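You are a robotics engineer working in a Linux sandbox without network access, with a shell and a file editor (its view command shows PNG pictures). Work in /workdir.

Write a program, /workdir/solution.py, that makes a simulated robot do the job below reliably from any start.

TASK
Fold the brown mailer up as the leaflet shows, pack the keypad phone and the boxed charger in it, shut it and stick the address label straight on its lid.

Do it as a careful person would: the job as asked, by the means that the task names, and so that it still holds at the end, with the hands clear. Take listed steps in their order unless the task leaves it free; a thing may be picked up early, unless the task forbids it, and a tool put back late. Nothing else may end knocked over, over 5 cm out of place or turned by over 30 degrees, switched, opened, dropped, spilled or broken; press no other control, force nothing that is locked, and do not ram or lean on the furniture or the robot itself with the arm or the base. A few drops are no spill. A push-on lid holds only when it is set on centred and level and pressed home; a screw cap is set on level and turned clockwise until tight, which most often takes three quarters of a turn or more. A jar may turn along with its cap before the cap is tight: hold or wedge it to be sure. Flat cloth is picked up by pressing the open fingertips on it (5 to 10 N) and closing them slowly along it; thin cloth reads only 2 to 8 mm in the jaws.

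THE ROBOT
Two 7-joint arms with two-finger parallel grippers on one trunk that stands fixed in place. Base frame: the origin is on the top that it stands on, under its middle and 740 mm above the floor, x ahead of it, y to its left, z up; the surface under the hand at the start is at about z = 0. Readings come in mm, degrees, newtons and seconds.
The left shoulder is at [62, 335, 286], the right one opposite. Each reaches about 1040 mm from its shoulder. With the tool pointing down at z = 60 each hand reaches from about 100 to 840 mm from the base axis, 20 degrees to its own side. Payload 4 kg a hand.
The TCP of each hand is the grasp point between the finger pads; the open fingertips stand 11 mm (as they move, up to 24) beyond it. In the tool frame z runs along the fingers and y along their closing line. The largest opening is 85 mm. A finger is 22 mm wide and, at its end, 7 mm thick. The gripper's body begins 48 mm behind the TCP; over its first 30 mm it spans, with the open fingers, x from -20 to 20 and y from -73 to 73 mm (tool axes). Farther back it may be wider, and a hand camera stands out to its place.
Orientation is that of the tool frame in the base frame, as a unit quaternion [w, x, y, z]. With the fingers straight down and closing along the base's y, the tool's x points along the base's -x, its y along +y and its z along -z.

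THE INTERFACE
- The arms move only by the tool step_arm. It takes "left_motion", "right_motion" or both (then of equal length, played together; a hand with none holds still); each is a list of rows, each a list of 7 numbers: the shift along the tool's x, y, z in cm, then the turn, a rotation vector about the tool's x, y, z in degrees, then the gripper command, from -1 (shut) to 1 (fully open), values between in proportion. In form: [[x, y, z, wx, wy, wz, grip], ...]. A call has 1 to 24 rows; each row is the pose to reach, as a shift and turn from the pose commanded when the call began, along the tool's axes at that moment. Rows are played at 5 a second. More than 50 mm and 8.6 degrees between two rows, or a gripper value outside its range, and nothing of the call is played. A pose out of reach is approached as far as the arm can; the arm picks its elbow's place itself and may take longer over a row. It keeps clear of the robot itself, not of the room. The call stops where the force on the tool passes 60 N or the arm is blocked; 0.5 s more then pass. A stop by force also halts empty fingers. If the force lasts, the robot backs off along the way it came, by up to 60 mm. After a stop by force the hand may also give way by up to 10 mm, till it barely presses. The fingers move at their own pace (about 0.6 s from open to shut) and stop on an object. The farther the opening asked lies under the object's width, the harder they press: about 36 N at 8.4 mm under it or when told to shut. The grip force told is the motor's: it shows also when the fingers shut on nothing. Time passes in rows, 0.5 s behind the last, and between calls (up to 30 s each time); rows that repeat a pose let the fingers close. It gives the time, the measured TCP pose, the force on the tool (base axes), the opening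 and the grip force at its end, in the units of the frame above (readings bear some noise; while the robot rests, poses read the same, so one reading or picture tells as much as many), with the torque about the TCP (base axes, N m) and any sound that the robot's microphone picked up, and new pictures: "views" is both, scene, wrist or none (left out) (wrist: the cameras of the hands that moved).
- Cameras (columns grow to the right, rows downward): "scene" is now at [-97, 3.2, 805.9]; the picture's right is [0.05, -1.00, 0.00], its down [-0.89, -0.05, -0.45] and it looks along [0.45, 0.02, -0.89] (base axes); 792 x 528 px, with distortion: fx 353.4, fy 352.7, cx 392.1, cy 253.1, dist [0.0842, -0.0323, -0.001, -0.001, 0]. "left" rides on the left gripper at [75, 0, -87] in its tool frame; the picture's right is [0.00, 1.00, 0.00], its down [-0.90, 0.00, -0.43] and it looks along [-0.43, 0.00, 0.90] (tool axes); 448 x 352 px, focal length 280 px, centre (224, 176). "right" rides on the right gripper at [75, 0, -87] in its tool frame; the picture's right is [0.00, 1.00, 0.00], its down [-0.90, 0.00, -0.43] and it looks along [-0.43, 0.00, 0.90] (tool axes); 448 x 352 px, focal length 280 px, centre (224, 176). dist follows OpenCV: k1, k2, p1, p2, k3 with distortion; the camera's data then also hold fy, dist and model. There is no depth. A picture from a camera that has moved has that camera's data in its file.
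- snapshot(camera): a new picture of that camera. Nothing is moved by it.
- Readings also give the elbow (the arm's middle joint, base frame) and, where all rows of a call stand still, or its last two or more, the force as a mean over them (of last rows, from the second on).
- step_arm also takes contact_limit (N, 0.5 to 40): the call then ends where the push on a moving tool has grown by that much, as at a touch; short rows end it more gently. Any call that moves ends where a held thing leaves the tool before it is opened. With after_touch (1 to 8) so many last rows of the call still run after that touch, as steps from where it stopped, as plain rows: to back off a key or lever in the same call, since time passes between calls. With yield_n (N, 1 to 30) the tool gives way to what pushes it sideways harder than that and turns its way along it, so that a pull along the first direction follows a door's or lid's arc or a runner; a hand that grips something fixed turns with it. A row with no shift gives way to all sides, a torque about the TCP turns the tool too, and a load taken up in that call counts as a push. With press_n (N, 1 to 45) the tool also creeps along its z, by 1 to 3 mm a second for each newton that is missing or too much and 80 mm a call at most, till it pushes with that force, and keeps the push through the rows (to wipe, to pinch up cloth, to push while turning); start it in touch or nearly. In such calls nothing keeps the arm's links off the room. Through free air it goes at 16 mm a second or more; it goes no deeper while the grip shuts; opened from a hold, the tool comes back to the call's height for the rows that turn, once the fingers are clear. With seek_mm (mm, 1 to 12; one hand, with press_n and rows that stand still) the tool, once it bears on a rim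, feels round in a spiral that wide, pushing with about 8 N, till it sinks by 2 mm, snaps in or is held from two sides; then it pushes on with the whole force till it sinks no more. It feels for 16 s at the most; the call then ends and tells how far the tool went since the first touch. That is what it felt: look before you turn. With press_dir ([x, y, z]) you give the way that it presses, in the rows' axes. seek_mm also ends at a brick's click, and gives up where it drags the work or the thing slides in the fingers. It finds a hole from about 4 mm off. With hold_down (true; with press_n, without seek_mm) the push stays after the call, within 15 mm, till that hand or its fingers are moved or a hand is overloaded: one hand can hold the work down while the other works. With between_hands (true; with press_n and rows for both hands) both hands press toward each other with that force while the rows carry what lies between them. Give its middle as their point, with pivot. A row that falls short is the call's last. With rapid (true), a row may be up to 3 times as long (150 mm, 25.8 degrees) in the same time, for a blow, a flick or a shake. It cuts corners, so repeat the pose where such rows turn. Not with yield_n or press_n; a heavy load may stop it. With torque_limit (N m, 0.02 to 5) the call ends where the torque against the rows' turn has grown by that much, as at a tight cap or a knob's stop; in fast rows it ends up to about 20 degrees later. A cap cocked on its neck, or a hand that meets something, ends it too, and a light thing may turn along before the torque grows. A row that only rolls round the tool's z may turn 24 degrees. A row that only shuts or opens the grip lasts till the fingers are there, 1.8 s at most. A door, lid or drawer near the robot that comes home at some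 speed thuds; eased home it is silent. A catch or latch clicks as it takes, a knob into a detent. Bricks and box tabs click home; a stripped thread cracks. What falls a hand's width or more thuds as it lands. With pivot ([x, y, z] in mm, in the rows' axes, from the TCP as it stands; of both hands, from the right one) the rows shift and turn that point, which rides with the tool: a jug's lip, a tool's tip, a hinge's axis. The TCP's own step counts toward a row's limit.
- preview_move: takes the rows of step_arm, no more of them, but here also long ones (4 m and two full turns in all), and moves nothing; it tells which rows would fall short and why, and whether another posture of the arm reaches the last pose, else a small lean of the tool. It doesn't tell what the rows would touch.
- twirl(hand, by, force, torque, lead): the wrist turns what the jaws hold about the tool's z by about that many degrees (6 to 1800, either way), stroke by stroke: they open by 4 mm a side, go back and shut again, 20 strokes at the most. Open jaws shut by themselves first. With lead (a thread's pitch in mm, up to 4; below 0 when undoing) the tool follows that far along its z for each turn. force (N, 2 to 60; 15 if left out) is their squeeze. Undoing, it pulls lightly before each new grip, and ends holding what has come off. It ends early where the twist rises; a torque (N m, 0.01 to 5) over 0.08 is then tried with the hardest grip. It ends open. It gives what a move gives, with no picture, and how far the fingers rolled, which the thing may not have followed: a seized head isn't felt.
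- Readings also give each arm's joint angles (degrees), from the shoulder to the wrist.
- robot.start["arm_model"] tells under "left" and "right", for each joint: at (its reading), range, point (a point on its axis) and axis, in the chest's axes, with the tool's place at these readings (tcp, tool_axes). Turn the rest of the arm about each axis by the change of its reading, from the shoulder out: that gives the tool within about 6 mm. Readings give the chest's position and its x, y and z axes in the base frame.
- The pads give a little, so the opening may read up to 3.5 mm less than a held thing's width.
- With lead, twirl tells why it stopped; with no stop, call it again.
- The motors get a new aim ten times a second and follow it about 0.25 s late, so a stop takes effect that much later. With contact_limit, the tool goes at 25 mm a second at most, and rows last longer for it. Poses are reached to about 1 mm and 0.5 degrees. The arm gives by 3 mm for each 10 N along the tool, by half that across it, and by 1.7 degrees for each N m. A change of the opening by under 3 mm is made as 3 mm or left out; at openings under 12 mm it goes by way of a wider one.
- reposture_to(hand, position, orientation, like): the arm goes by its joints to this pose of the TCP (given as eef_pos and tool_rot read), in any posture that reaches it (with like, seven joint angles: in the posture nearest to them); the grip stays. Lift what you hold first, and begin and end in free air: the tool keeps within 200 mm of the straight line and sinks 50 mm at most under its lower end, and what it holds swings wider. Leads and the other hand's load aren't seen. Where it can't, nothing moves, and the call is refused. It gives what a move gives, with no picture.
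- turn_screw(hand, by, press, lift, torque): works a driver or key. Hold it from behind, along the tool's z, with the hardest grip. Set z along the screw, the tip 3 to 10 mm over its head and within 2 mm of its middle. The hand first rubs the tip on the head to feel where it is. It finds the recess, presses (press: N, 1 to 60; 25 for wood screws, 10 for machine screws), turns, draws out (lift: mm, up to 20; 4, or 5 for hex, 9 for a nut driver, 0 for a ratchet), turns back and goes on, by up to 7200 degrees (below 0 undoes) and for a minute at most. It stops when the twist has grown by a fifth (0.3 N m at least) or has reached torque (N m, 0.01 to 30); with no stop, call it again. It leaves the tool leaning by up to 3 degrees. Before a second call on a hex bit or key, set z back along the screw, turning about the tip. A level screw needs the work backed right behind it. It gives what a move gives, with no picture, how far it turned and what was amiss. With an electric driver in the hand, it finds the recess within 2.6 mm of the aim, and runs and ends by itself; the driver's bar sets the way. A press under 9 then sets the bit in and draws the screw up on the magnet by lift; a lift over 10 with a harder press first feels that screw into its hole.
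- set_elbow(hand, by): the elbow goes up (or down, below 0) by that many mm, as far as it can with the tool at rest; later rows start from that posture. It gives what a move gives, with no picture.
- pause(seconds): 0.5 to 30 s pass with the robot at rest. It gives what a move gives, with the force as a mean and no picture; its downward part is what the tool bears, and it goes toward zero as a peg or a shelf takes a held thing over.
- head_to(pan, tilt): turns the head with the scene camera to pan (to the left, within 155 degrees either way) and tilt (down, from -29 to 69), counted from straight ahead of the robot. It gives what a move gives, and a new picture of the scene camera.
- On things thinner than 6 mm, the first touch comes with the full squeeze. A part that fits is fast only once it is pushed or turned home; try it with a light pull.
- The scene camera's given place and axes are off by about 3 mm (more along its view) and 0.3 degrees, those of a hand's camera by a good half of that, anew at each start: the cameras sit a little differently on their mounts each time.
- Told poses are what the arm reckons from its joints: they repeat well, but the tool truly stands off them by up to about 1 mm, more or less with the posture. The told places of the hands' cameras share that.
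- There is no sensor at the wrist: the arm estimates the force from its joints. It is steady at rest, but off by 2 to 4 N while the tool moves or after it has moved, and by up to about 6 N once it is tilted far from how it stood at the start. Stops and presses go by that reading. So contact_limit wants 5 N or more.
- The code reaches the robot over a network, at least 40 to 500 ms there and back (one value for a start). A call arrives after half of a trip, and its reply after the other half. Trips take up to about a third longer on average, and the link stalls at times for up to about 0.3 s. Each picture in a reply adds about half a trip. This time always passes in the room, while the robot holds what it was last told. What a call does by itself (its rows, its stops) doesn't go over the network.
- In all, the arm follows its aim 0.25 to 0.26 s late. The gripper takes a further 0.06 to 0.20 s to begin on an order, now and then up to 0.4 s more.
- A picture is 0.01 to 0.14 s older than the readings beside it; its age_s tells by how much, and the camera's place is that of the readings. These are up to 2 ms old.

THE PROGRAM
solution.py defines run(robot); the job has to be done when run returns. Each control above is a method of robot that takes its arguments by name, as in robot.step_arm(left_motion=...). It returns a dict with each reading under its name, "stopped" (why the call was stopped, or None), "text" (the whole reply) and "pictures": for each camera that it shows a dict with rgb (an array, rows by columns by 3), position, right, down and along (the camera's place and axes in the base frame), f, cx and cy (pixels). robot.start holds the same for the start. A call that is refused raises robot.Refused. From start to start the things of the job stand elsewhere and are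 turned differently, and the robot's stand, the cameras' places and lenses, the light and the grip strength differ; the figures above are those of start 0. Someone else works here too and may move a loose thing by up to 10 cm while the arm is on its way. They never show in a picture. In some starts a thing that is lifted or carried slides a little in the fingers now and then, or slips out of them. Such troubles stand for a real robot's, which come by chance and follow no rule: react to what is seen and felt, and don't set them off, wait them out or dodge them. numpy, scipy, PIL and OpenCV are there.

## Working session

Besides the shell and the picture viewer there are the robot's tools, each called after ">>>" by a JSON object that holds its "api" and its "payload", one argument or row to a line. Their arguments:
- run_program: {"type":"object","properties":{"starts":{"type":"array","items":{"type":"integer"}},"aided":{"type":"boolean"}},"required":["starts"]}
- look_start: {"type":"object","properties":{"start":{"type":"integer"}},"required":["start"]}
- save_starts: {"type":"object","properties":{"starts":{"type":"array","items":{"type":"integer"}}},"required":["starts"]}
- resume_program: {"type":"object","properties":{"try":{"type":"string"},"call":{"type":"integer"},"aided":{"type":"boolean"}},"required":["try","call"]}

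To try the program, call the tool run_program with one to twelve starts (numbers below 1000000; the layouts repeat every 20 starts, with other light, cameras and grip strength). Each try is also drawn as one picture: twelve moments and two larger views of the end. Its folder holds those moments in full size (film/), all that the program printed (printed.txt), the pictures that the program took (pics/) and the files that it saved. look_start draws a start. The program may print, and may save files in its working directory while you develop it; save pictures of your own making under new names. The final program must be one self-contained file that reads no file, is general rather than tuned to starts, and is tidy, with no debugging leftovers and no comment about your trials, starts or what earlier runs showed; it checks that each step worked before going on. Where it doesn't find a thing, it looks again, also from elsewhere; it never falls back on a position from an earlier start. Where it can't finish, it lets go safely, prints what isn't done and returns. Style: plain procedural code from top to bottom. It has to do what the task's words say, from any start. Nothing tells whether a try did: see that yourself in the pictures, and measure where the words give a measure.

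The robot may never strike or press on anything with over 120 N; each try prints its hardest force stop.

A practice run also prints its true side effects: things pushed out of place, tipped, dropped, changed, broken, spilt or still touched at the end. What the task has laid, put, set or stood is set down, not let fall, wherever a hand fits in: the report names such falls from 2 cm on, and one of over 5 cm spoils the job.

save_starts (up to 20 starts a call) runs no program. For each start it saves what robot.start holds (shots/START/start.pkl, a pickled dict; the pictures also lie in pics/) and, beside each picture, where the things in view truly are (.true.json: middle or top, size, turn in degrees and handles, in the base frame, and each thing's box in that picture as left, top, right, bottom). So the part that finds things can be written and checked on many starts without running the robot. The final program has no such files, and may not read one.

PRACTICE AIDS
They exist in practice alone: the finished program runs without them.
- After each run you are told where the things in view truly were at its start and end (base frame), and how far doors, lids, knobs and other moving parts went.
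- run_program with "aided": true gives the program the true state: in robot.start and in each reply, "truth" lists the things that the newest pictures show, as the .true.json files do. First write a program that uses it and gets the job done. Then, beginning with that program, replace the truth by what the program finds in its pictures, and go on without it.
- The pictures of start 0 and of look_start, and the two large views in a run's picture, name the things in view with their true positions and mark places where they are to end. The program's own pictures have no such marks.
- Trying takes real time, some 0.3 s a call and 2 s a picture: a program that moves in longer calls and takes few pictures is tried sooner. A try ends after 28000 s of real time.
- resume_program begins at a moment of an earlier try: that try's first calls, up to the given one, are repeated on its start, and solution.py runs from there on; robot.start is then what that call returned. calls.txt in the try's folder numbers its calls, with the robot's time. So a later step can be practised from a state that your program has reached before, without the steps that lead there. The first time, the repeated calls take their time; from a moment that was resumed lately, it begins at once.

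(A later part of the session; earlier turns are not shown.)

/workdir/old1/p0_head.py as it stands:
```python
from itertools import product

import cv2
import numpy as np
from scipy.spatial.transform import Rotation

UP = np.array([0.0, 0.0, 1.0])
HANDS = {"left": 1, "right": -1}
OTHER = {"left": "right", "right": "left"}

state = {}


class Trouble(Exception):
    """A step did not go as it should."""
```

```bash
cd /workdir; wc -l dev/p*.py; cat dev/p0_head.py dev/p1_geom.py dev/p2_move.py
```

```text
   26 dev/p0_head.py
  205 dev/p1_geom.py
  226 dev/p2_move.py
  309 dev/p3_see.py
  497 dev/p4_fold.py
  218 dev/p5_pack.py
  129 dev/p6_label.py
  101 dev/p7_run.py
 1711 total
"""Fold a mailer from its flat blank, pack a phone and a charger in it, shut it and label it.

Lengths are in mm and angles in degrees. A pose is (position, rotation matrix, opening). A spot is (x, y, yaw) on
the table. In the mailer's frame u runs along its front wall and v toward its lid; a side is the sign of u.
"""
from itertools import permutations, product

import cv2
import numpy as np
from scipy.spatial.transform import Rotation

UP = np.array([0.0, 0.0, 1.0])
HANDS = {"left": 1, "right": -1}
OTHER = {"left": "right", "right": "left"}
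SIZES = {"phone": (112, 47, 16), "charger": (74, 44, 24)}

state = {}


class Trouble(Exception):
    """A step did not go as it should."""


def check(condition, complaint):
    if not condition:
        raise Trouble(complaint)


# ------------------------------------------------------------------ geometry

def vec(*values):
    return np.array(values, float)


def unit(v):
    return np.asarray(v, float) / np.linalg.norm(v)


def cos_sin(degrees):
    return np.cos(np.radians(degrees)), np.sin(np.radians(degrees))


def wrap(degrees, period=360):
    return (degrees + period / 2) % period - period / 2


def turn(axis, degrees):
    cross = np.cross(np.eye(3), unit(axis))
    c, s = cos_sin(degrees)
    return np.eye(3) + np.multiply.outer(s, cross) + np.multiply.outer(1 - c, cross @ cross)


def yawed(degrees):
    return turn(UP, degrees)


def angle_between(a, b):
    return np.degrees(Rotation.from_matrix(a.T @ b).magnitude())


def placed(spot, points):
    """Points given in the frame of a spot (x, y, yaw), in the base frame."""
    return np.asarray(points, float) @ yawed(spot[2]).T + [spot[0], spot[1], 0]


def within(spot, points):
    """Points given in the base frame, in the frame of a spot."""
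    return (np.asarray(points, float) - [spot[0], spot[1], 0]) @ yawed(spot[2])


def grid(centre, extent, step):
    xs, ys = np.meshgrid(*(centre[i] + np.arange(-extent[i], extent[i] + 1.0, step) for i in (0, 1)))
    return np.c_[xs.ravel(), ys.ravel(), 0 * xs.ravel()]


def tool(camera, lean_u=0, lean_v=0):
    """Fingers down, the camera toward an azimuth, the hand's body leaned toward +u and +v."""
    lean = Rotation.from_rotvec(np.radians([-lean_v, lean_u, 0])).as_matrix()
    return lean @ yawed(camera) @ np.diag([1.0, -1.0, -1.0])


def reach(width):
    """How far the fingertips stand beyond the TCP."""
    return np.sqrt(57.5 ** 2 - (width / 2 - 5.7) ** 2) - 33.3


def tips(point, R, width=0, y=0):
    """The pose that puts the fingertips' plane, at y along the closing line, on a point."""
    return np.asarray(point, float) - R @ vec(0, y, reach(width)), R, width


def on(spot, pose):
    return placed(spot, pose[0]), yawed(spot[2]) @ pose[1], pose[2]


def shifted(pose, by):
    return pose[0] + by, pose[1], pose[2]


def raised(pose, z):
    return shifted(pose, UP * max(0, z - pose[0][2]))


def opened(pose, width):
    return pose[0], pose[1], width


def swung(pose, point, axis, degrees):
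    """A pose turned about an axis through a point."""
    T = turn(axis, degrees)
    return point + T @ (pose[0] - point), T @ pose[1], pose[2]


def blend(a, b, t):
    spin = Rotation.from_matrix(a[1].T @ b[1]).as_rotvec()
    return a[0] + (b[0] - a[0]) * t, a[1] @ Rotation.from_rotvec(spin * t).as_matrix(), a[2] + (b[2] - a[2]) * t


def stacked(poses, axis=0):
    return [np.expand_dims(np.array(part), axis) for part in zip(*poses)]


# ------------------------------------------------------- arms and obstacles

SHOULDER = vec(60, 330, 286)
UPPER_ARM, FOREARM, HAND = 421, 314, 310
LINK_RADII = 52, 55, 68, 76, 68, 55, 52, 52
HAND_BALLS = np.array([[0, 0, 10, 12], [0, 0, -10, 16], [0, 16, -32, 20], [0, -16, -32, 20], [0, 42, -66, 26],
                       [0, -42, -66, 26], [0, 0, -100, 42], [0, 0, -150, 45], [0, 0, -200, 47], [0, 0, -255, 47],
                       [0, 0, -310, 55], [75, 0, -95, 28], [45, 0, -185, 38]], float)


def posture(hand, p, R):
    """Joint angles, elbow and wrist with the elbow straight up; p and R may be stacks of poses."""
    mirror = vec(1, HANDS[hand], 1)
    p, R = p * mirror, R * np.outer(mirror, mirror)
    span = p - R[..., 2] * HAND - SHOULDER
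    length = np.clip(np.linalg.norm(span, axis=-1), 120, UPPER_ARM + FOREARM - 1)
    heading = np.degrees(np.arctan2(span[..., 1], span[..., 0]))
    bend = np.degrees(np.arccos((length ** 2 - UPPER_ARM ** 2 - FOREARM ** 2) / (2 * UPPER_ARM * FOREARM)))
    pitch = np.degrees(np.arctan2(np.hypot(span[..., 0], span[..., 1]), span[..., 2])
                       - np.arccos((UPPER_ARM ** 2 + length ** 2 - FOREARM ** 2) / (2 * UPPER_ARM * length)))
    W = np.swapaxes(yawed(heading) @ turn([0, 1, 0], pitch + bend), -1, -2) @ R @ yawed(180)
    wrist = np.degrees([np.arctan2(W[..., 1, 2], W[..., 0, 2]), np.arccos(np.clip(W[..., 2, 2], -1, 1)),
                        np.arctan2(W[..., 2, 1], -W[..., 2, 0])])
    elbow = SHOULDER + (yawed(heading) @ turn([0, 1, 0], pitch))[..., 2] * UPPER_ARM
    return np.stack([-heading, pitch, 0 * pitch, bend, *wrist], -1), elbow * mirror, (SHOULDER + span) * mirror


def pose_of(hand, q):
    """The poses for stacked joint angles with the elbow straight up."""
    mirror = vec(1, HANDS[hand], 1)
    upper = yawed(-q[..., 0]) @ turn([0, 1, 0], q[..., 1])
    fore = upper @ turn([0, 1, 0], q[..., 3])
    R = fore @ yawed(q[..., 4]) @ turn([0, 1, 0], q[..., 5]) @ yawed(q[..., 6] + 180)
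    p = SHOULDER + upper[..., 2] * UPPER_ARM + fore[..., 2] * FOREARM + R[..., 2] * HAND
    return p * mirror, R * np.outer(mirror, mirror)


def body(hand, pose):
    """Balls (centres, radii) that cover an arm, and its margin to the joints' ends in about mm."""
    p, R = pose[:2]
    q, elbow, wrist = posture(hand, p, R)
    shoulder = SHOULDER * [1, HANDS[hand], 1]
    links = [shoulder + (elbow - shoulder) * t for t in (0.4, 0.6, 0.8, 1)]
    links += [elbow + (wrist - elbow) * t for t in (0.2, 0.4, 0.6, 0.8)]
    balls = p[..., None, :] + HAND_BALLS[:, :3] @ np.swapaxes(R, -1, -2)
    margin = np.min([6 * (144 - q[..., 3]), 724 - np.linalg.norm(wrist - shoulder, axis=-1), 3 * (q[..., 5] - 12),
                     3 * (114 - q[..., 5]), 2 * (150 - abs(q[..., 4])), 3 * (165 - abs(q[..., 6]))], axis=0)
    return np.concatenate([balls, np.stack(links, -2)], -2), np.r_[HAND_BALLS[:, 3], LINK_RADII], margin


def solid(spot, planes):
    """A convex obstacle from planes (nx, ny, nz, offset) given in the frame of a spot."""
    planes = np.array(planes, float)
    normals = planes[:, :3] @ yawed(spot[2]).T
    return normals, planes[:, 3] + normals @ vec(spot[0], spot[1], 0)


def block(spot, size):
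    a, b = size[0] / 2, size[1] / 2
    return solid(spot, [[1, 0, 0, a], [-1, 0, 0, a], [0, 1, 0, b], [0, -1, 0, b], [0, 0, 1, size[2]]])


def distance(points, solids):
    gaps = [(points @ normals.T - offsets).max(-1) for normals, offsets in solids]
    return np.min(gaps, axis=0) if gaps else np.full(points.shape[:-1], 1e3)


def walls(mat):
    """The two walls and the leaflet in their corner, from the spot of the green mat."""
    return [solid(mat, [[-1, 0, 0, -315]]), solid(mat, [[0, -1, 0, -610]]),
            solid(mat, [[-0.94, 0, 0.34, -85], [0, -1, 0, -120], [0, 0, 1, 270]])]


def furniture(feeder=True):
    """What must not be touched: the walls, the leaflet, the robot's own stand and the label's feeder."""
    solids = state["walls"] + [block((-10, 0, 0), (110, 90, 900))]
    solids += [block((60, 330 * side, 0), (96, 96, 200)) for side in (1, -1)]
    if feeder and "label" in state:
        solids.append(block((*placed(state["label"], [0, 25, 0])[:2], state["label"][2]), (122, 144, 78)))
    return solids


def loose():
    """The names of the things that lie on the table, waiting to be packed."""
    return [name for name in SIZES if name in state and name not in state["packed"]]


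def loose_solids(but=None):
    return [block(state[name], SIZES[name]) for name in loose() if name != but]


def clearance(poses, solids, only=None, joints=True):
    """The least room that arms in these poses have: to the solids, to each other and in their joints."""
    arms = [body(hand, pose) for hand, pose in poses.items()]
    gaps = [np.minimum(np.where(joints, margin, 1e3), (distance(centres, solids) - radii).min(-1))
            for hand, (centres, radii, margin) in zip(poses, arms) if only in (None, hand)]
    if len(arms) == 2:
        (a, ra, _), (b, rb, _) = arms
        gaps.append((np.linalg.norm(a[..., :, None, :] - b[..., None, :, :], axis=-1) - ra[:, None] - rb).min((-1, -2)))
    return np.min(np.broadcast_arrays(*gaps), axis=0)


def room_at(origins, yaw, outline, stances, solids):
    """The least room for an outline and for the hands' stances in its frame, at each of many origins."""
    turning = yawed(yaw)
    gaps = [distance(origins[:, None] + outline @ turning.T, solids).min(1)]
    for stance in stances:
        gaps.append(clearance({hand: (origins + turning @ pose[0], turning @ pose[1]) for hand, pose in stance.items()}, solids))
    return np.min(gaps, axis=0)


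# -------------------------------------------------------------------- motion

def call(control, **arguments):
    try:
        reply = getattr(state["robot"], control)(**arguments)
    except state["robot"].Refused as refusal:
        raise Trouble(str(refusal))
    if "left_eef_pos" in reply:
        state["reading"] = reply
    state["clicks"] += reply["text"].count("click")
    return reply


def pause(seconds):
    call("pause", seconds=seconds)


def measured(hand):
    w, x, y, z = state["reading"][hand + "_tool_rot"]
    return vec(*state["reading"][hand + "_eef_pos"]), Rotation.from_quat([x, y, z, w]).as_matrix()


def force(hand):
    return vec(*state["reading"][hand + "_force"])


def width(hand):
    return state["reading"][hand + "_width"]


def aim(hand):
    """The pose and opening that the hand was last told."""
    return state["aim"][hand]


def row(start, pose):
    shift = start[1].T @ (pose[0] - start[0]) / 10
    spin = np.degrees(Rotation.from_matrix(start[1].T @ pose[1]).as_rotvec())
    return [*map(float, shift), *map(float, spin), float(np.clip(pose[2] / 42.5 - 1, -1, 1))]


def elbow_drift(hand):
    """How far the elbow has swung from straight up."""
    return np.linalg.norm(posture(hand, *measured(hand))[1] - state["reading"][hand + "_elbow"])


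def elbow_room(hand, poses):
    return distance(posture(hand, *stacked(poses)[:2])[1], state["walls"]).min() - max(LINK_RADII)


def safe_rows(hand, poses, in_air):
    """Raise an elbow that has swung too far for its room. Tells how many rows it can then be left to itself."""
    room = elbow_room(hand, poses)
    if elbow_drift(hand) > np.clip(room / 2, 45, 75):
        call("set_elbow", hand=hand, by=80)
    swings = [3 * angle_between(poses[0][1], pose[1]) + np.linalg.norm(pose[0] - poses[0][0]) / 4 for pose in poses[1:]]
    return max(1, np.count_nonzero(np.maximum.accumulate(swings) < np.clip(room * 0.6, 30, 75 if in_air else 150)))


def straighten(hand):
    """Swing the elbow of a hand in free air back to straight up. The farther it has to go, the more the hand sways."""
    most = 1e3 if high(aim(hand))[0][2] < aim(hand)[0][2] + 1 else 100
    if np.clip(elbow_room(hand, [aim(hand)]) / 5, 18, 40) < elbow_drift(hand) < most:
        swing(hand, aim(hand))


def move(ways, mm=45, degrees=8, may_stop=False, **options):
    """Take each hand through its list of poses, in step with the other. Tells whether a touch stopped it."""
    paths = {hand: [] for hand in ways}
    for k in range(max(map(len, ways.values()))):
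        legs = {hand: ((paths[hand] or [aim(hand)])[-1], way[min(k, len(way) - 1)]) for hand, way in ways.items()}
        count = max(max(np.linalg.norm(b[0] - a[0]) / mm, angle_between(a[1], b[1]) / degrees) for a, b in legs.values())
        count = max(1, int(np.ceil(count - 1e-6)))
        for hand, (a, b) in legs.items():
            paths[hand] += [blend(a, b, (i + 1) / count) for i in range(count)]
    while any(paths.values()):
        count = min(safe_rows(hand, [aim(hand), *path[:24]], "rapid" in options) for hand, path in paths.items())
        reply = call("step_arm", **{hand + "_motion": [row(aim(hand), pose) for pose in path[:count]]
                                    for hand, path in paths.items()}, **options)
        stopped = reply["stopped"] or ("a pose was out of reach" if "out of reach" in reply["text"] else "")
        state["aim"].update({hand: path[count - 1] for hand, path in paths.items()})
        if stopped:
            rest_of_way = {hand: paths.get(hand, [aim(hand)] * count) for hand in HANDS}
            state["aim"].update({hand: (*measured(hand), aim(hand)[2]) for hand in (HANDS if reply["stopped"] else paths)})
            if "left the tool" in stopped and not state["load"]:
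                done = int(reply["text"].split("stopped in row ")[1].split()[0]) - 1
                return move({hand: way[done:] for hand, way in rest_of_way.items()}, mm, degrees, may_stop, **options)
            check(may_stop, stopped)
            return True
        for hand in paths:
            del paths[hand][:count]
            if "rapid" in options:
                straighten(hand)
    return False


def fly(ways):
    move(ways, mm=75, degrees=12, rapid=True)


def swing(hand, pose):
    """Go by the joints to a pose, with the elbow up."""
    x, y, z, w = map(float, Rotation.from_matrix(pose[1]).as_quat())
    reply = call("reposture_to", hand=hand, position=[float(v) for v in pose[0]], orientation=[w, x, y, z],
                 like=[float(v) for v in posture(hand, *pose[:2])[0]])
    state["aim"][hand] = (*(measured(hand) if reply["stopped"] else pose[:2]), aim(hand)[2])
    check(not reply["stopped"], reply["stopped"])


def ceiling():
    """The height at which the hands pass over the mailer and the feeder, with what they carry."""
    hanging = {"phone": 15, "charger": 15, "label": 60}.get(state["load"], 0)
    return max(80, mailer((0, 0, 0), state["folds"])[..., 2].max()) + 25 + hanging


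def high(pose):
    lowest = ((pose[0] + HAND_BALLS[:, :3] @ pose[1].T)[:, 2] - HAND_BALLS[:, 3]).min()
    return shifted(pose, UP * max(0, ceiling() - lowest))


def azimuth(pose):
    """The side of the hand on which its camera stands."""
    return np.degrees(np.arctan2(pose[1][1, 0], pose[1][0, 0]))


def rolls_far(a, b):
    return abs(np.degrees(Rotation.from_matrix(a[1].T @ b[1]).as_rotvec()[2])) > 35


def passed(hand, a, b):
    """The poses between two others: by the joints where the tool rolls far, else in a straight line."""
    if rolls_far(a, b):
        return list(zip(*pose_of(hand, np.linspace(posture(hand, *a[:2])[0], posture(hand, *b[:2])[0], 14)[1:]), [0] * 13))
    return [blend(a, b, t) for t in np.linspace(0, 1, 10)[1:]]


def route(hand, start, goal, other):
    """The room on the best way from one high pose to another past the other hand, and that way."""
    def room(way):
        legs = [(passed(hand, a, b), not rolls_far(a, b)) for a, b in zip([start] + way, way)]
        return min(enough, *[clearance({hand: stacked(poses), OTHER[hand]: other}, solids, hand, straight).min()
                             for poses, straight in legs], clearance({hand: way[0]}, []))

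    solids = furniture() + [solid((0, 0, 0), [[0, 0, 1, ceiling() - 45]])]
    enough = min(25, clearance({hand: goal, OTHER[hand]: other}, solids, hand) - 2,
                 clearance({hand: start, OTHER[hand]: other}, solids, hand, False) - 2)
    if room([goal]) >= enough:
        return enough, [goal]
    middle = blend(start, goal, 0.5)
    vias = [high((point + UP * z, tool(camera), start[2])) for point in grid((340, 200 * HANDS[hand]), (110, 240), 110)
            for z in (230, 340) for camera in (azimuth(start), azimuth(goal), 0)]
    vias += [shifted(pose, UP * z) for z in (0, 70, 150) for pose in (middle, (goal[0], *start[1:]), (start[0], *goal[1:]))]
    via = max(vias, key=lambda via: room([via, goal]) - np.linalg.norm(via[0] - middle[0]) / 60
              - (angle_between(start[1], via[1]) + angle_between(via[1], goal[1])) / 60)
    return max(((room(way), way) for way in ([goal], [via, goal])), key=lambda option: option[0])


def cross(hand, way):
    for pose in way:
        if rolls_far(aim(hand), pose):
            swing(hand, pose)
        else:
            fly({hand: [opened(pose, aim(hand)[2])]})


def routes(goals):
    """The order in which the hands best cross to their goals, as (room, hand, way) for each."""
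    def in_order(order):
        poses, plan = {hand: aim(hand) for hand in HANDS}, []
        for hand in order:
            room, way = route(hand, poses[hand], high(goals[hand]), poses[OTHER[hand]])
            plan.append((room, hand, way))
            poses[hand] = way[-1]
        return plan

    return max(map(in_order, permutations(goals)), key=lambda plan: min(room - 2 * len(way) for room, _, way in plan))


def fly_if_apart(goals):
    ways = {hand: [goal] for hand, goal in goals.items()
            if np.linalg.norm(goal[0] - aim(hand)[0]) + angle_between(goal[1], aim(hand)[1]) + abs(goal[2] - aim(hand)[2]) > 1}
    if ways:
        fly(ways)


def travel(goals):
    """Lift the hands, take them across one after the other and come down on the goals."""
    fly_if_apart({hand: high(aim(hand)) for hand in goals})
    plan = routes(goals)
    if len(plan) == 2 and min(plan)[0] < 5:
        make_way(plan[0][1], [goals[plan[0][1]]])
        plan = routes(goals)
    check(min(plan)[0] > -25, "there is no clear way for the arm")
    for _, hand, way in plan:
        if np.linalg.norm(way[-1][0] - aim(hand)[0]) + angle_between(way[-1][1], aim(hand)[1]) > 1:
            cross(hand, way)
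    fly_if_apart(goals)


def perch(hand, near, busy=()):
    """A high waiting pose near a point, clear of the furniture, of the other hand and of its poses to come."""
    places = [(point + UP * z, tool(camera), 0) for point in grid(near, (180, 180), 45) for z in (255, 330)
              for camera in (0, azimuth(aim(hand)))]
    room = clearance({hand: stacked(places), OTHER[hand]: stacked([aim(OTHER[hand]), *busy], 1)}, furniture(), only=hand)
    cost = [np.linalg.norm(p - [*near, 255]) / 8 + (angle_between(R, tool(0)) + angle_between(R, aim(hand)[1]) / 2) / 30
            for p, R, _ in places]
    return high(places[np.argmax(np.minimum(room.min(0), 50) - cost)])


def make_way(hand, poses):
    """Take the other hand out of the way of this one's poses to come, unless it is well clear of them."""
    other = OTHER[hand]
    busy = [*poses, *map(high, poses), *passed(hand, high(aim(hand)), high(poses[0]))]
    fly_if_apart({other: high(aim(other))})
    if clearance({other: aim(other), hand: stacked(busy)}, [], only=other).min() < 35:
        travel({other: perch(other, (330, 340 * HANDS[other]), busy)})


def rest():
    """Bring both hands to where their cameras overlook the work."""
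    goals = {}
    for hand, side in HANDS.items():
        goals[hand] = perch(hand, (370, 225 * side), list(goals.values()))
    travel(goals)
```

```bash
cd /workdir; cat dev/p4_fold.py
```

```text
# ------------------------------------------------- holding and sliding the card

FRONT, BACK = -90, 90
WALL_REST = 80
ENDS = {"front wall": (-54, -1, 63), "flap": (221.4, 1, 57.6)}
ORIGINS = grid((365, 15), (195, 345), 15)


def box(pose):
    """A pose in the mailer's frame, in the base frame."""
    return on(state["box"], pose)


def angle(panel):
    return state["folds"].get(panel, 0)


def hand_at(side):
    return "left" if side > 0 else "right"


def half_extent(direction, R):
    """How far the shut fingertips reach out from their middle in a direction."""
    return 11 * abs(direction @ R[:, 0]) + 6 * abs(direction @ R[:, 1])


def approach(goals):
    """Bring hands to poses in the mailer's frame, and look whether it still lies where it did."""
    if len(goals) == 1:
        make_way(*[(hand, [box(pose)]) for hand, pose in goals.items()][0])
    before = state["box"]
    travel({hand: box(pose) for hand, pose in goals.items()})
    locate(*goals)
    check(np.hypot(*vec(*before[:2]) - state["box"][:2]) < 15, "the mailer has moved")


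def hold_pose(u, v, R, gap=0):
    return tips([u, v, 3 + gap + half_extent(UP, R)], R)


def hold(hand, u, v, R, newtons=35):
    """Press the card down on the table with the shut fingertips."""
    touch = box(hold_pose(u, v, R))
    give = touch[1] @ np.diag([0.25, 0.25, 0.43]) @ touch[1].T @ -UP
    move({hand: [touch, shifted(touch, give * newtons)]}, mm=12)
    missing = newtons - force(hand)[2]
    if abs(missing) > 8:
        move({hand: [shifted(aim(hand), give * np.clip(missing, -15, 25))]}, mm=6)
    check(force(hand)[2] > newtons / 2, "the holding hand found no support")


def let_go(hand):
    move({hand: [shifted(aim(hand), UP * 26)]}, mm=13)


def end_grip(name, camera=0):
    return tips([0, ENDS[name][0], 28], tool(camera))


def way_off(grip):
    """The open hand's way off an upright end that a grip is on: up, and out past the flap of an upright lid."""
    out, dodge = np.sign(grip[0][1]), 26 if state["locked"] and angle("lid") > -12 else 6
    return [opened(shifted(grip, vec(0, out * v, z)), 38) for v, z in ((3, 0), (6, 44), (dodge, 54), (dodge, 68))]


def pinch(hand, grip):
    """Come down astride an upright end and shut the fingers on it."""
    move({hand: [box(pose) for pose in way_off(grip)[::-1] + [opened(grip, 38)]]}, mm=30)
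    move({hand: [box(grip)]})
    check(1 < width(hand) < 6, "the fingers did not close on the card")


def release(hand, grip):
    move({hand: [box(grip)]})
    move({hand: [box(opened(grip, 38))]})
    move({hand: [box(pose) for pose in way_off(grip)]}, mm=30)


def outline(folds):
    """Points round the card, with the room for fingers at its sides."""
    return np.concatenate([mailer((0, 0, 0), folds)[:, 24::4].reshape(-1, 3), [(0, -66, 0)]])


def plan_slide(goal, points, handle):
    """The hand, its camera's side and the row of spots through which the mailer slides best to a goal."""
    start, origins, options = state["box"], ORIGINS, []
    hops = ((origins[:, None] - origins) ** 2).sum(-1) / 40
    firsts = [yaw for yaw in goal[2] + wrap(start[2] - goal[2]) + vec(-360, 0, 360) if abs(yaw - goal[2]) < 240]
    for hand, camera, first in product(HANDS, (0, 180), firsts):
        yaws = np.r_[[first] * 3, np.linspace(first, goal[2], int(abs(goal[2] - first) // 15) + 4), [goal[2]] * 3]
        stances = [{hand: pose} for pose in (end_grip(handle, camera), way_off(end_grip(handle, camera))[-1])]
        cost, links = ((origins[:, :2] - start[:2]) ** 2).sum(1) / 40, []
        for yaw in yaws:
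            fixed, things = (room_at(origins, yaw, points, stances, solids) for solids in (furniture(), loose_solids()))
            cost = cost + np.maximum(0, 25 - fixed) ** 2 * 4 + np.clip(20 - things, 0, 30) ** 2 / 4
            links.append((cost + hops).argmin(1))
            reached, cost = cost, (cost + hops).min(1)
        reached = reached + ((origins[:, :2] - goal[:2]) ** 2).sum(1) / 40
        index = [reached.argmin()]
        for link in links[-2::-1]:
            index.insert(0, link[index[0]])
        ends = min(clearance({hand: on(spot, stance[hand])}, furniture()) for spot in (start, goal) for stance in stances)
        spots = [(*origins[i, :2], yaw) for i, yaw in zip(index, yaws)] + [goal]
        rolls = abs(wrap(first + camera)) + abs(wrap(goal[2] + camera))
        options.append((reached.min() + max(0, 15 - ends) ** 2 * 20 + rolls / 2, hand, camera, spots))
    return min(options)[1:]


def slide(goal, fingertips):
    """Take the mailer by an upright end and slide it to a spot, clearing the way and the place for the fingertips."""
    handle, points = "front wall" if "front wall" in state["folds"] else "flap", outline(state["folds"])
    hand, camera, spots = plan_slide(goal, points, handle)
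    make_room(np.concatenate([placed(spot, points) for spot in spots] + [placed(goal, fingertips)]))
    grip = end_grip(handle, camera)
    make_way(hand, [box(grip)] + [on(spot, grip) for spot in spots])
    approach({hand: way_off(grip)[-1]})
    pinch(hand, grip)
    state["load"] = "mailer"
    move({hand: [on(spot, shifted(grip, UP)) for spot in spots]}, mm=30, degrees=4)
    state.update(box=goal, load=None)
    release(hand, grip)
    locate(hand)


def arrange(yaw, stances, other_room=lambda origins, yaw: 99):
    """Unless the mailer lies near a yaw with room for the card and the hands' stances, slide it to where it does."""
    def room(origins, yaw):
        return np.minimum(room_at(origins, yaw, points, stances, furniture()), other_room(origins, yaw))

    points, options = outline(state["folds"]), []
    fingertips = [pose[0] for stance in stances for pose in stance.values()]
    for swerve in range(-40, 31, 10):
        fixed, things = room(ORIGINS, yaw + swerve), room_at(ORIGINS, yaw + swerve, points, stances, loose_solids())
        score = np.minimum(fixed, 30) + 0.15 * np.clip(things, -20, 25) - abs(swerve) / 5
        score -= np.linalg.norm(ORIGINS - [400, 0, 0], axis=1) / 40
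        options.append((score.max(), fixed[score.argmax()], (*ORIGINS[score.argmax(), :2], yaw + swerve)))
    _, best, goal = max(options)
    swerve = wrap(state["box"][2] - yaw)
    if -45 < swerve < 35 and room(vec([*state["box"][:2], 0]), yaw + swerve) > min(15, best - 8):
        make_room(placed(state["box"], np.r_[points, fingertips]))
    else:
        slide(goal, fingertips)


# ------------------------------------------------------- the ends and the lid

def pusher(hinge, out, degrees, length, overlap, R, opening=0, y=0):
    """The pose in which a fingertip bears on the outside of a panel that stands at an angle."""
    c, s = cos_sin(degrees)
    along, normal, finger = out * c + UP * s, out * s - UP * c, -R[:, 2]
    edge = hinge + along * length + normal * 1.5
    if finger @ normal < 0:
        across = unit(out - finger * (out @ finger))
        point = edge - finger * overlap + across * half_extent(across, R)
    else:
        point = edge - along * overlap + normal * half_extent(normal, R)
    point[2] = max(point[2], 1.5 + half_extent(UP, R))
    return tips(point, R, opening, y)


def on_edge(hinge, out, degrees, radius, R):
    """The pose in which the fingertips' inner corner is on an arc round a crease."""
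    c, s = cos_sin(degrees)
    return tips(hinge * [1, 1, 0] + out * (half_extent(out, R) + radius * c) + UP * (radius * s - 2 + half_extent(UP, R)), R)


def peel(hand, hinge, out, length, R):
    """Lift a flat panel by the friction on its edge, till its crease takes a set. Tells whether the edge held."""
    def at(degrees, squeeze):
        return box(on_edge(hinge, out, degrees, length - squeeze, R))

    def push():
        return (force(hand) - slack) @ yawed(state["box"][2]) @ out

    move({hand: [shifted(at(0, -12), UP * 25), shifted(at(0, -9), UP * 4), at(0, -9)]}, mm=25)
    slack = force(hand)
    move({hand: [at(0, -1), at(0, 8), at(0, 8)]}, mm=12)
    squeeze = 8 + np.clip((15 - push()) / 2.3, -2, 6)
    move({hand: [at(degrees, squeeze) for degrees in range(0, 51, 5)]}, mm=7)
    held = push() > 6
    move({hand: [at(50, -20)]}, mm=15)
    return held


def scoop(hand, hinge, out, length, R, last, overlap=12, dwell=6):
    """Get under a panel that is off the table, push it over to an angle and let the crease set."""
    clear = hinge + out * (length + 24)
    way = [raised(tips(clear, R), aim(hand)[0][2]), tips(clear + UP * (2 + half_extent(UP, R)), R)]
    way += [pusher(hinge, out, a, length, overlap, R) for a in [*range(10, last - 5, 15), last]]
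    move({hand: [box(pose) for pose in way]})
    pause(dwell)
    move({hand: [box(pusher(hinge, out, a, length, overlap, R)) for a in np.linspace(last, last / 2, 5)[1:]]})


def plan_end(name):
    """Choose hands, places and leans for raising an end panel wherever the blank lies."""
    v, way, length = ENDS[name]
    out, options = vec(0, way, 0), []
    for u in (-62, -28, 28, 62):
        hinge = vec(u, v, 1.5)
        holds = [(u, v - 78 * way, tool(camera, 32 * cos_sin(toward)[0], -32 * way * cos_sin(toward)[1]))
                 for toward in (20, 55, 90, 125, 160) for camera in range(0, 360, 30)]
        holding = stacked([box(hold_pose(*h)) for h in holds])
        for worker, camera, lean in product(HANDS, (FRONT, BACK, 0, 180), (0, 20)):
            upright, leaning = tool(camera), tool(camera, 0, lean * way)
            work = [on_edge(hinge, out, 0, length + 12, upright), on_edge(hinge, out, 50, length - 10, upright)]
            work += [pusher(hinge, out, a, length, 12, leaning) for a in (50, 141)]
            work.append(tips(hinge + out * (length + 24), leaning))
            poses = {worker: stacked(map(box, work), 1), OTHER[worker]: holding}
            room = clearance(poses, furniture() + loose_solids()).min(0)
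            rolls = abs(wrap(camera + state["box"][2])) + np.degrees(np.arccos(holding[1][0, :, 0, 0]))
            score = np.minimum(room, 25) - rolls / 20
            options.append((score.max(), worker, hinge, upright, leaning, holds[score.argmax()]))
    return max(options, key=lambda option: option[0])


def raise_end(name):
    """Stand up the front wall or the tuck flap, while the other hand holds the blank down."""
    if name in state["folds"]:
        return
    _, worker, hinge, upright, leaning, holding = plan_end(name)
    holder, out, length = OTHER[worker], vec(0, ENDS[name][1], 0), ENDS[name][2]
    approach({holder: hold_pose(*holding, gap=15), worker: shifted(on_edge(hinge, out, 0, length + 15, upright), UP * 45)})
    hold(holder, *holding)
    check(any(peel(worker, hinge, out, length, upright) for _ in range(3)), f"the {name} did not come up")
    state["pending"] = {name: WALL_REST}
    scoop(worker, hinge, out, length, leaning, 141)
    let_go(holder)
    move({worker: [raised(aim(worker), 120)]})
    confirm(worker)


def raise_first_end():
    if not state["folds"]:
        raise_end(max(ENDS, key=lambda name: plan_end(name)[0]))


def raise_second_end():
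    """Lay the blank with its lid to the left, and raise the end that still lies flat."""
    stances = [{"left": pusher(vec(0, 54, 1.5), vec(0, 1, 0), 0, 195, 0, tool(0, 0, 25))},
               {"left": end_grip("flap"), "right": hold_pose(0, -12, tool(0))}]
    for name, (v, way, length) in ENDS.items():
        hinge, out, hand, R = vec(-28, v, 1.5), vec(0, way, 0), hand_at(way), tool(0, 0, 10 * way)
        if name not in state["folds"]:
            stances += [{hand: pose, OTHER[hand]: hold_pose(-28, v - 78 * way, tool(-60 * way, 0, -32 * way))} for pose in (
                tips(hinge + out * (length + 24), R), pusher(hinge, out, 141, length, 12, R))]
    arrange(0, stances)
    for name in ENDS:
        raise_end(name)


def raise_lid():
    """Lift the lid by its tuck flap till the back wall's crease sets, then push it up from below."""
    def lifted(degrees):
        c, s = cos_sin(degrees)
        R = tool(0, 0, -degrees / 2.5)
        return box(tips(hinge + vec(0, c, s) * 167.4 - R[:, 2] * 26.5, R))

    if "back wall" in state["folds"]:
        return
    hinge, out, holding = vec(0, 54, 1.5), vec(0, 1, 0), (0, -12, tool(0))
    approach({"right": hold_pose(*holding, gap=15), "left": way_off(end_grip("flap"))[-1]})
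    hold("right", *holding, 25)
    pinch("left", end_grip("flap"))
    move({"left": [lifted(a) for a in (10, 20, 30, 40, 40, 40, 40, 30, 18)]})
    check(width("left") > 1, "the flap slipped")
    move({"left": [opened(lifted(18), 36), shifted(opened(lifted(18), 36), UP * 50)]})
    move({"left": [box(tips([0, 262, 115], tool(0, 0, 25)))]})
    state["pending"] = {"back wall": 32}
    scoop("left", hinge, out, 169, tool(0, 0, 25), 70, overlap=14, dwell=3)
    let_go("right")
    move({"left": [box(tips([0, 250, 170], tool(0, 0, 10)))]})
    confirm(*HANDS)


def fold_back_wall():
    """Push lid and back wall over from behind, so that they spring back to upright."""
    if angle("back wall") > 60:
        return
    holding, R, hinge, out = (185, 15, tool(FRONT, 25)), tool(FRONT, -12), vec(-25, 54, 1.5), vec(0, 1, 0)
    behind, low = pusher(hinge, out, 25, 190, 22, R), pusher(hinge, out, 134, 168, 116, R)
    over = [pusher(hinge, out, a, 168, 22, R) for a in (35, 50, 65, 80, 95, 110, 125, 135)]
    arrange(90, [{"left": hold_pose(*holding), "right": pose} for pose in (behind, high(behind), low, over[-1])])
    approach({"left": hold_pose(*holding, gap=15), "right": behind})
    hold("left", *holding, 30)
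    state["pending"] = {"back wall": 89, ("back ear", 1): -19, ("back ear", -1): -19}
    move({"right": [box(pose) for pose in over + [low, shifted(low, vec(0, -9, -25))]]}, mm=25)
    pause(10)
    back = [pusher(hinge, out, a, 168, 22, R) for a in (130, 110, 95, 82, 70)]
    move({"right": [box(pose) for pose in [low, *back, tips([hinge[0], 130, 215], R)]]}, mm=35)
    let_go("left")
    confirm(*HANDS)


# ------------------------------------------------------------------ the sides

def front_grip(side, z=28):
    """The grip on the front wall that leaves room for work on one side."""
    return tips([-32 * side, -54, z], tool(90 + 90 * side, -20 * side))


def tilted_grip(side):
    """That grip leaned so that the wall's crease is slack, and lifted so that a side comes off the table."""
    hinge = vec(-32 * side, -54, 1.5)
    relaxed = swung(front_grip(side), hinge, [1, 0, 0], 16)
    return relaxed, shifted(swung(relaxed, hinge, [0, 1, 0], -3 * side), UP * 24)


def ear_pusher(side, end, degrees, R):
    """The pose in which the fingertips bear on an ear (end: -1 front, 1 back) folded in by an angle."""
    c, s = cos_sin(WALL_REST if end > 0 else 90)
    upward, inward, outward = vec(0, end * c, s), vec(0, -end * s, c), vec(side, 0, 0)
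    c, s = cos_sin(degrees)
    along, normal = outward * c + inward * s, outward * s - inward * c
    return tips(vec(94.8 * side, 54 * end, 1.5) + upward * (11 + half_extent(UP, R)) + along * 34
                + normal * (1.5 + half_extent(normal, R)), R)


def side_view(side):
    return tips([200 * side, -12, 100], tool(FRONT, 0, 15))


def look_at_side(side):
    """Stand the working hand beside the mailer, and make sure from there that the pending fold has set."""
    fly({hand_at(side): [box(side_view(side))]})
    confirm(*HANDS)


def fold_ear(side, end):
    hand, name = hand_at(side), ("back ear" if end > 0 else "front ear", side)
    if angle(name) > 45:
        return
    R = tool(FRONT, 48 * side, -8) if end > 0 else tool(FRONT, 12 * side, 0)
    behind = 14 - 0.8 * angle(name)
    start = shifted(ear_pusher(side, end, 0, R), vec(0, behind * end, 0))
    outside = shifted(start, vec(45 * side, 0, 5))
    beside = shifted(outside, vec(0, -(61 + behind) * end, 15))
    fly({hand: [box(beside)]})
    state["pending"] = {name: 90}
    way = [outside, start] + [ear_pusher(side, end, a, R) for a in range(0, 161, 20)]
    move({hand: [box(pose) for pose in way]}, mm=25)
    pause(4)
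    move({hand: [box(ear_pusher(side, end, a, R)) for a in (135, 110, 85)] + [box(beside)]}, mm=25)
    look_at_side(side)


def roller(side, rise, bend, lean, opening=0):
    """The pose in which the inner finger bears on an inner wall, bent by an angle against the risen outer wall."""
    out, R = vec(side, 0, 0), tool(FRONT, lean * side, -16)
    hinge = vec(98.2 * side, -15, 1.5) + (out * cos_sin(rise)[0] + UP * cos_sin(rise)[1]) * 63.1
    return pusher(hinge, out, rise + bend, 67, 18, R, opening, y=opening / 2 * np.sign(R[:, 1] @ -out))


def astride(side, inner, outer, z):
    """The pose with the pads at these distances from the mailer's middle, either side of a side wall."""
    return tips([(inner + outer) / 2 * side, -8 - z / 10, z], tool(FRONT, 0, -16), outer - inner)


def raise_side(side):
    """Lift the mailer a little, put a finger under a side wall and push that up till its creases set."""
    if ("outer", side) in state["folds"]:
        return
    hand, holder, (relaxed, lifted) = hand_at(side), hand_at(-side), tilted_grip(side)
    under = tips([223 * side, -4, 7], tool(FRONT, 35 * side))
    fly({hand: [box(shifted(under, vec(35 * side, 0, z))) for z in (40, 0)]})
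    move({holder: [box(pose) for pose in (front_grip(side), relaxed, lifted)]}, mm=10, degrees=5)
    check(width(holder) > 1, "the front wall slipped")
    move({hand: [box(under)]}, mm=15)
    move({holder: [box(pose) for pose in (relaxed, front_grip(side), front_grip(side, z=20))]}, mm=10, degrees=5)
    state["pending"] = {("outer", side): 37}
    steps = (4, 20, 35), (14, 26, 35), (28, 32, 35), (42, 38, 30), (58, 42, 22)
    move({hand: [box(roller(side, *step)) for step in steps]}, mm=20)
    pause(2)
    move({hand: [box(pose) for pose in (roller(side, 40, 30, 22), tips([250 * side, 0, 100], tool(FRONT, 22 * side)))]}, mm=30)
    look_at_side(side)


def nudge_back_wall(side):
    """Push the lid's wing from behind, so that the back wall stands as upright as its crease lets it."""
    hand, R = hand_at(side), tool(FRONT, 20 * side)
    fly({hand: [box(tips([u * side, v, 128], R)) for u, v in ((215, 60), (200, 140), (112, 140))]})
    move({hand: [box(tips([112 * side, v, 128], R)) for v in (56, 56, 110)]}, mm=18)
    fly({hand: [box(tips([u * side, v, 128], R)) for u, v in ((200, 125), (215, 60))]})
    state["folds"]["back wall"] = 82


def side_folds(side, outer, top, inner):
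    return {("outer", side): outer, ("top", side): top, ("inner", side): inner}


def roll_side(side):
    """Raise an outer wall over the ears and roll its inner wall down against it, till its tabs find their slots."""
    def through(*steps, mm=6):
        move({hand: [box(astride(side, *step)) for step in steps]}, mm=mm, may_stop=True)

    hand, lift = hand_at(side), 8 if state["locked"] else 0
    if ("inner", side) in state["folds"]:
        through((62, 147, 115), (62, 147, 40), (20, 103, 50), (20, 103, 61), (45, 103, 61), mm=15)
    else:
        fly({hand: [box(tips([250 * side, -8, z], tool(FRONT, 25 * side))) for z in (110, 35)]})
        steps = (20, 15, 25), (32, 25, 25), (46, 35, 25), (60, 40, 20), (72, 42, 14, 20), (84, 44, 7, 40), (93, 48, 0, 62)
        move({hand: [box(roller(side, *step)) for step in steps]}, mm=25)
        move({hand: [box(roller(side, 93, bend, 0, 62)) for bend in (66, 82)]}, mm=10)
        through((53, 113, 60))
    state["folds"].update(side_folds(side, 50, 45, 60))
    state["pending"] = side_folds(side, 90, 82, 98)
    through((54, 104, 50), (59, 102, 39), (66, 101, 29), (72, 100, 19 - lift), (78, 100, 19 - lift / 2), (84, 100, 19))
    through((92.2, 97.2, 19))
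    for _ in range(4):
        if width(hand) > 11:
            through((94.7, 94.7, 19))
            pause(1.5)
    if width(hand) < 11:
        through(*[(94.7 - aim(hand)[2] / 2, 94.7 + aim(hand)[2] / 2, z) for z in (-2, -2, 10)], mm=4)
    through((82, 108, 14))
    through((82, 108, 85), mm=30)


def lock_side(side):
    """Roll a side wall and press on its top till its tabs click home."""
    hand, tabs_home = hand_at(side), 2 * len(state["locked"])
    if angle(("outer", side)) < 75:
        roll_side(side)
        look_at_side(side)
    for depth in (53, 47):
        if depth == 53 or state["clicks"] < tabs_home + 2:
            move({hand: [box(astride(side, 95, 95, z)) for z in (95, 73)]})
            move({hand: [box(astride(side, 95, 95, depth))]}, mm=5)
            move({hand: [box(astride(side, 95, 95, 95))]}, mm=20)
    check(state["clicks"] > tabs_home, "the side wall's tabs did not click home")
    state["locked"].append(side)
    state["folds"].update({"front wall": 90, "back wall": 88})


def wing_pusher(side, u, ahead, opening):
    """The pose in which the front finger's pad is so far ahead of the upright lid, at the height of its wings."""
    c, s = cos_sin(WALL_REST + 3)
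    R = turn([1, 0, 0], WALL_REST + 3 - 90) @ tool(90 - 90 * side, 55 * side)
    return tips(vec(u * side, 54, 1.5) + vec(0, c, s) * 112 + vec(0, -s, c) * (ahead - opening / 2), R, opening)


def fold_wing(side):
    """Sweep a lid wing forward and in, and squeeze it against the lid till its crease sets."""
    hand = hand_at(side)
    if ("wing", side) in state["folds"]:
        return
    travel({hand: box(wing_pusher(side, 175, -25, 0))})
    state["pending"] = {("wing", side): 95}
    steps = (124, -25, 0), (124, 0, 0), (122, 22, 25), (114, 38, 55), (100, 42, 72), (82, 40, 72), (68, 34, 64), (56, 24, 44)
    move({hand: [box(wing_pusher(side, *step)) for step in steps]}, mm=12)
    move({hand: [box(wing_pusher(side, 55, 11.5, 13))]}, mm=3, may_stop=True)
    pause(4)
    move({hand: [box(wing_pusher(side, *step)) for step in ((58, 26, 46), (80, 34, 56), (175, 34, 56))]}, mm=25)
    confirm(*HANDS)


def bend_lid_back(side):
    """Push the lid back by the edge of its flap, out of the way of the packing."""
    hand, R = hand_at(side), tool(90 - 90 * side, 15 * side)
    travel({hand: box(tips([170 * side, -5, 200], R))})
    state["pending"] = {"lid": -23}
    fly({hand: [box(tips([40 * side, -5, z], R)) for z in (200, 160)]})
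    move({hand: [box(tips([40 * side, v, 166], R)) for v in (20, 105)]}, mm=15)
    pause(4)
    move({hand: [box(tips([40 * side, 30, z], R)) for z in (166, 220)]}, mm=25)
    confirm(*HANDS)


def fold_side(side):
    """With one hand holding the front wall, fold a side's ears, its wall and its lid wing."""
    hand, holder = hand_at(side), hand_at(-side)
    work = [tips([u * side, v, z], tool(FRONT, lean * side)) for u, v, z, lean in (
        (258, -4, 7, 35), (175, -75, 20, 12), (175, 70, 25, 48), (175, 0, 40, 48), (200, 140, 128, 20), (250, 0, 110, 25),
        (60, -45, 20, 12), (125, -75, 20, 12))]
    work += [astride(side, 60, 120, 100), astride(side, 90, 100, 10), roller(side, 4, 20, 35)]
    work += [wing_pusher(side, *step) for step in ((175, -25, 0), (124, -25, 0), (122, 22, 25), (56, 24, 44))]
    work += [side_view(side), high(wing_pusher(side, 175, -25, 0)), tips([40 * side, 0, 220], tool(90 - 90 * side, 15 * side))]
    held = [front_grip(side, z=20), high(way_off(front_grip(side))[-1]), tilted_grip(side)[1]]
    arrange(90, [{hand: pose} for pose in work] + [{holder: pose} for pose in held])
    approach({holder: way_off(front_grip(side))[-1], hand: side_view(side)})
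    pinch(holder, front_grip(side))
    move({holder: [box(front_grip(side, z=19))]}, mm=5)
    state["folds"]["front wall"] = 90
    locate(*HANDS)
    if side not in state["locked"]:
        fold_ear(side, -1)
        fold_ear(side, 1)
        raise_side(side)
        if not state["locked"]:
            nudge_back_wall(side)
        lock_side(side)
    fold_wing(side)
    if ("wing", -side) in state["folds"] and angle("lid") > -12:
        bend_lid_back(side)
    release(holder, front_grip(side))
```

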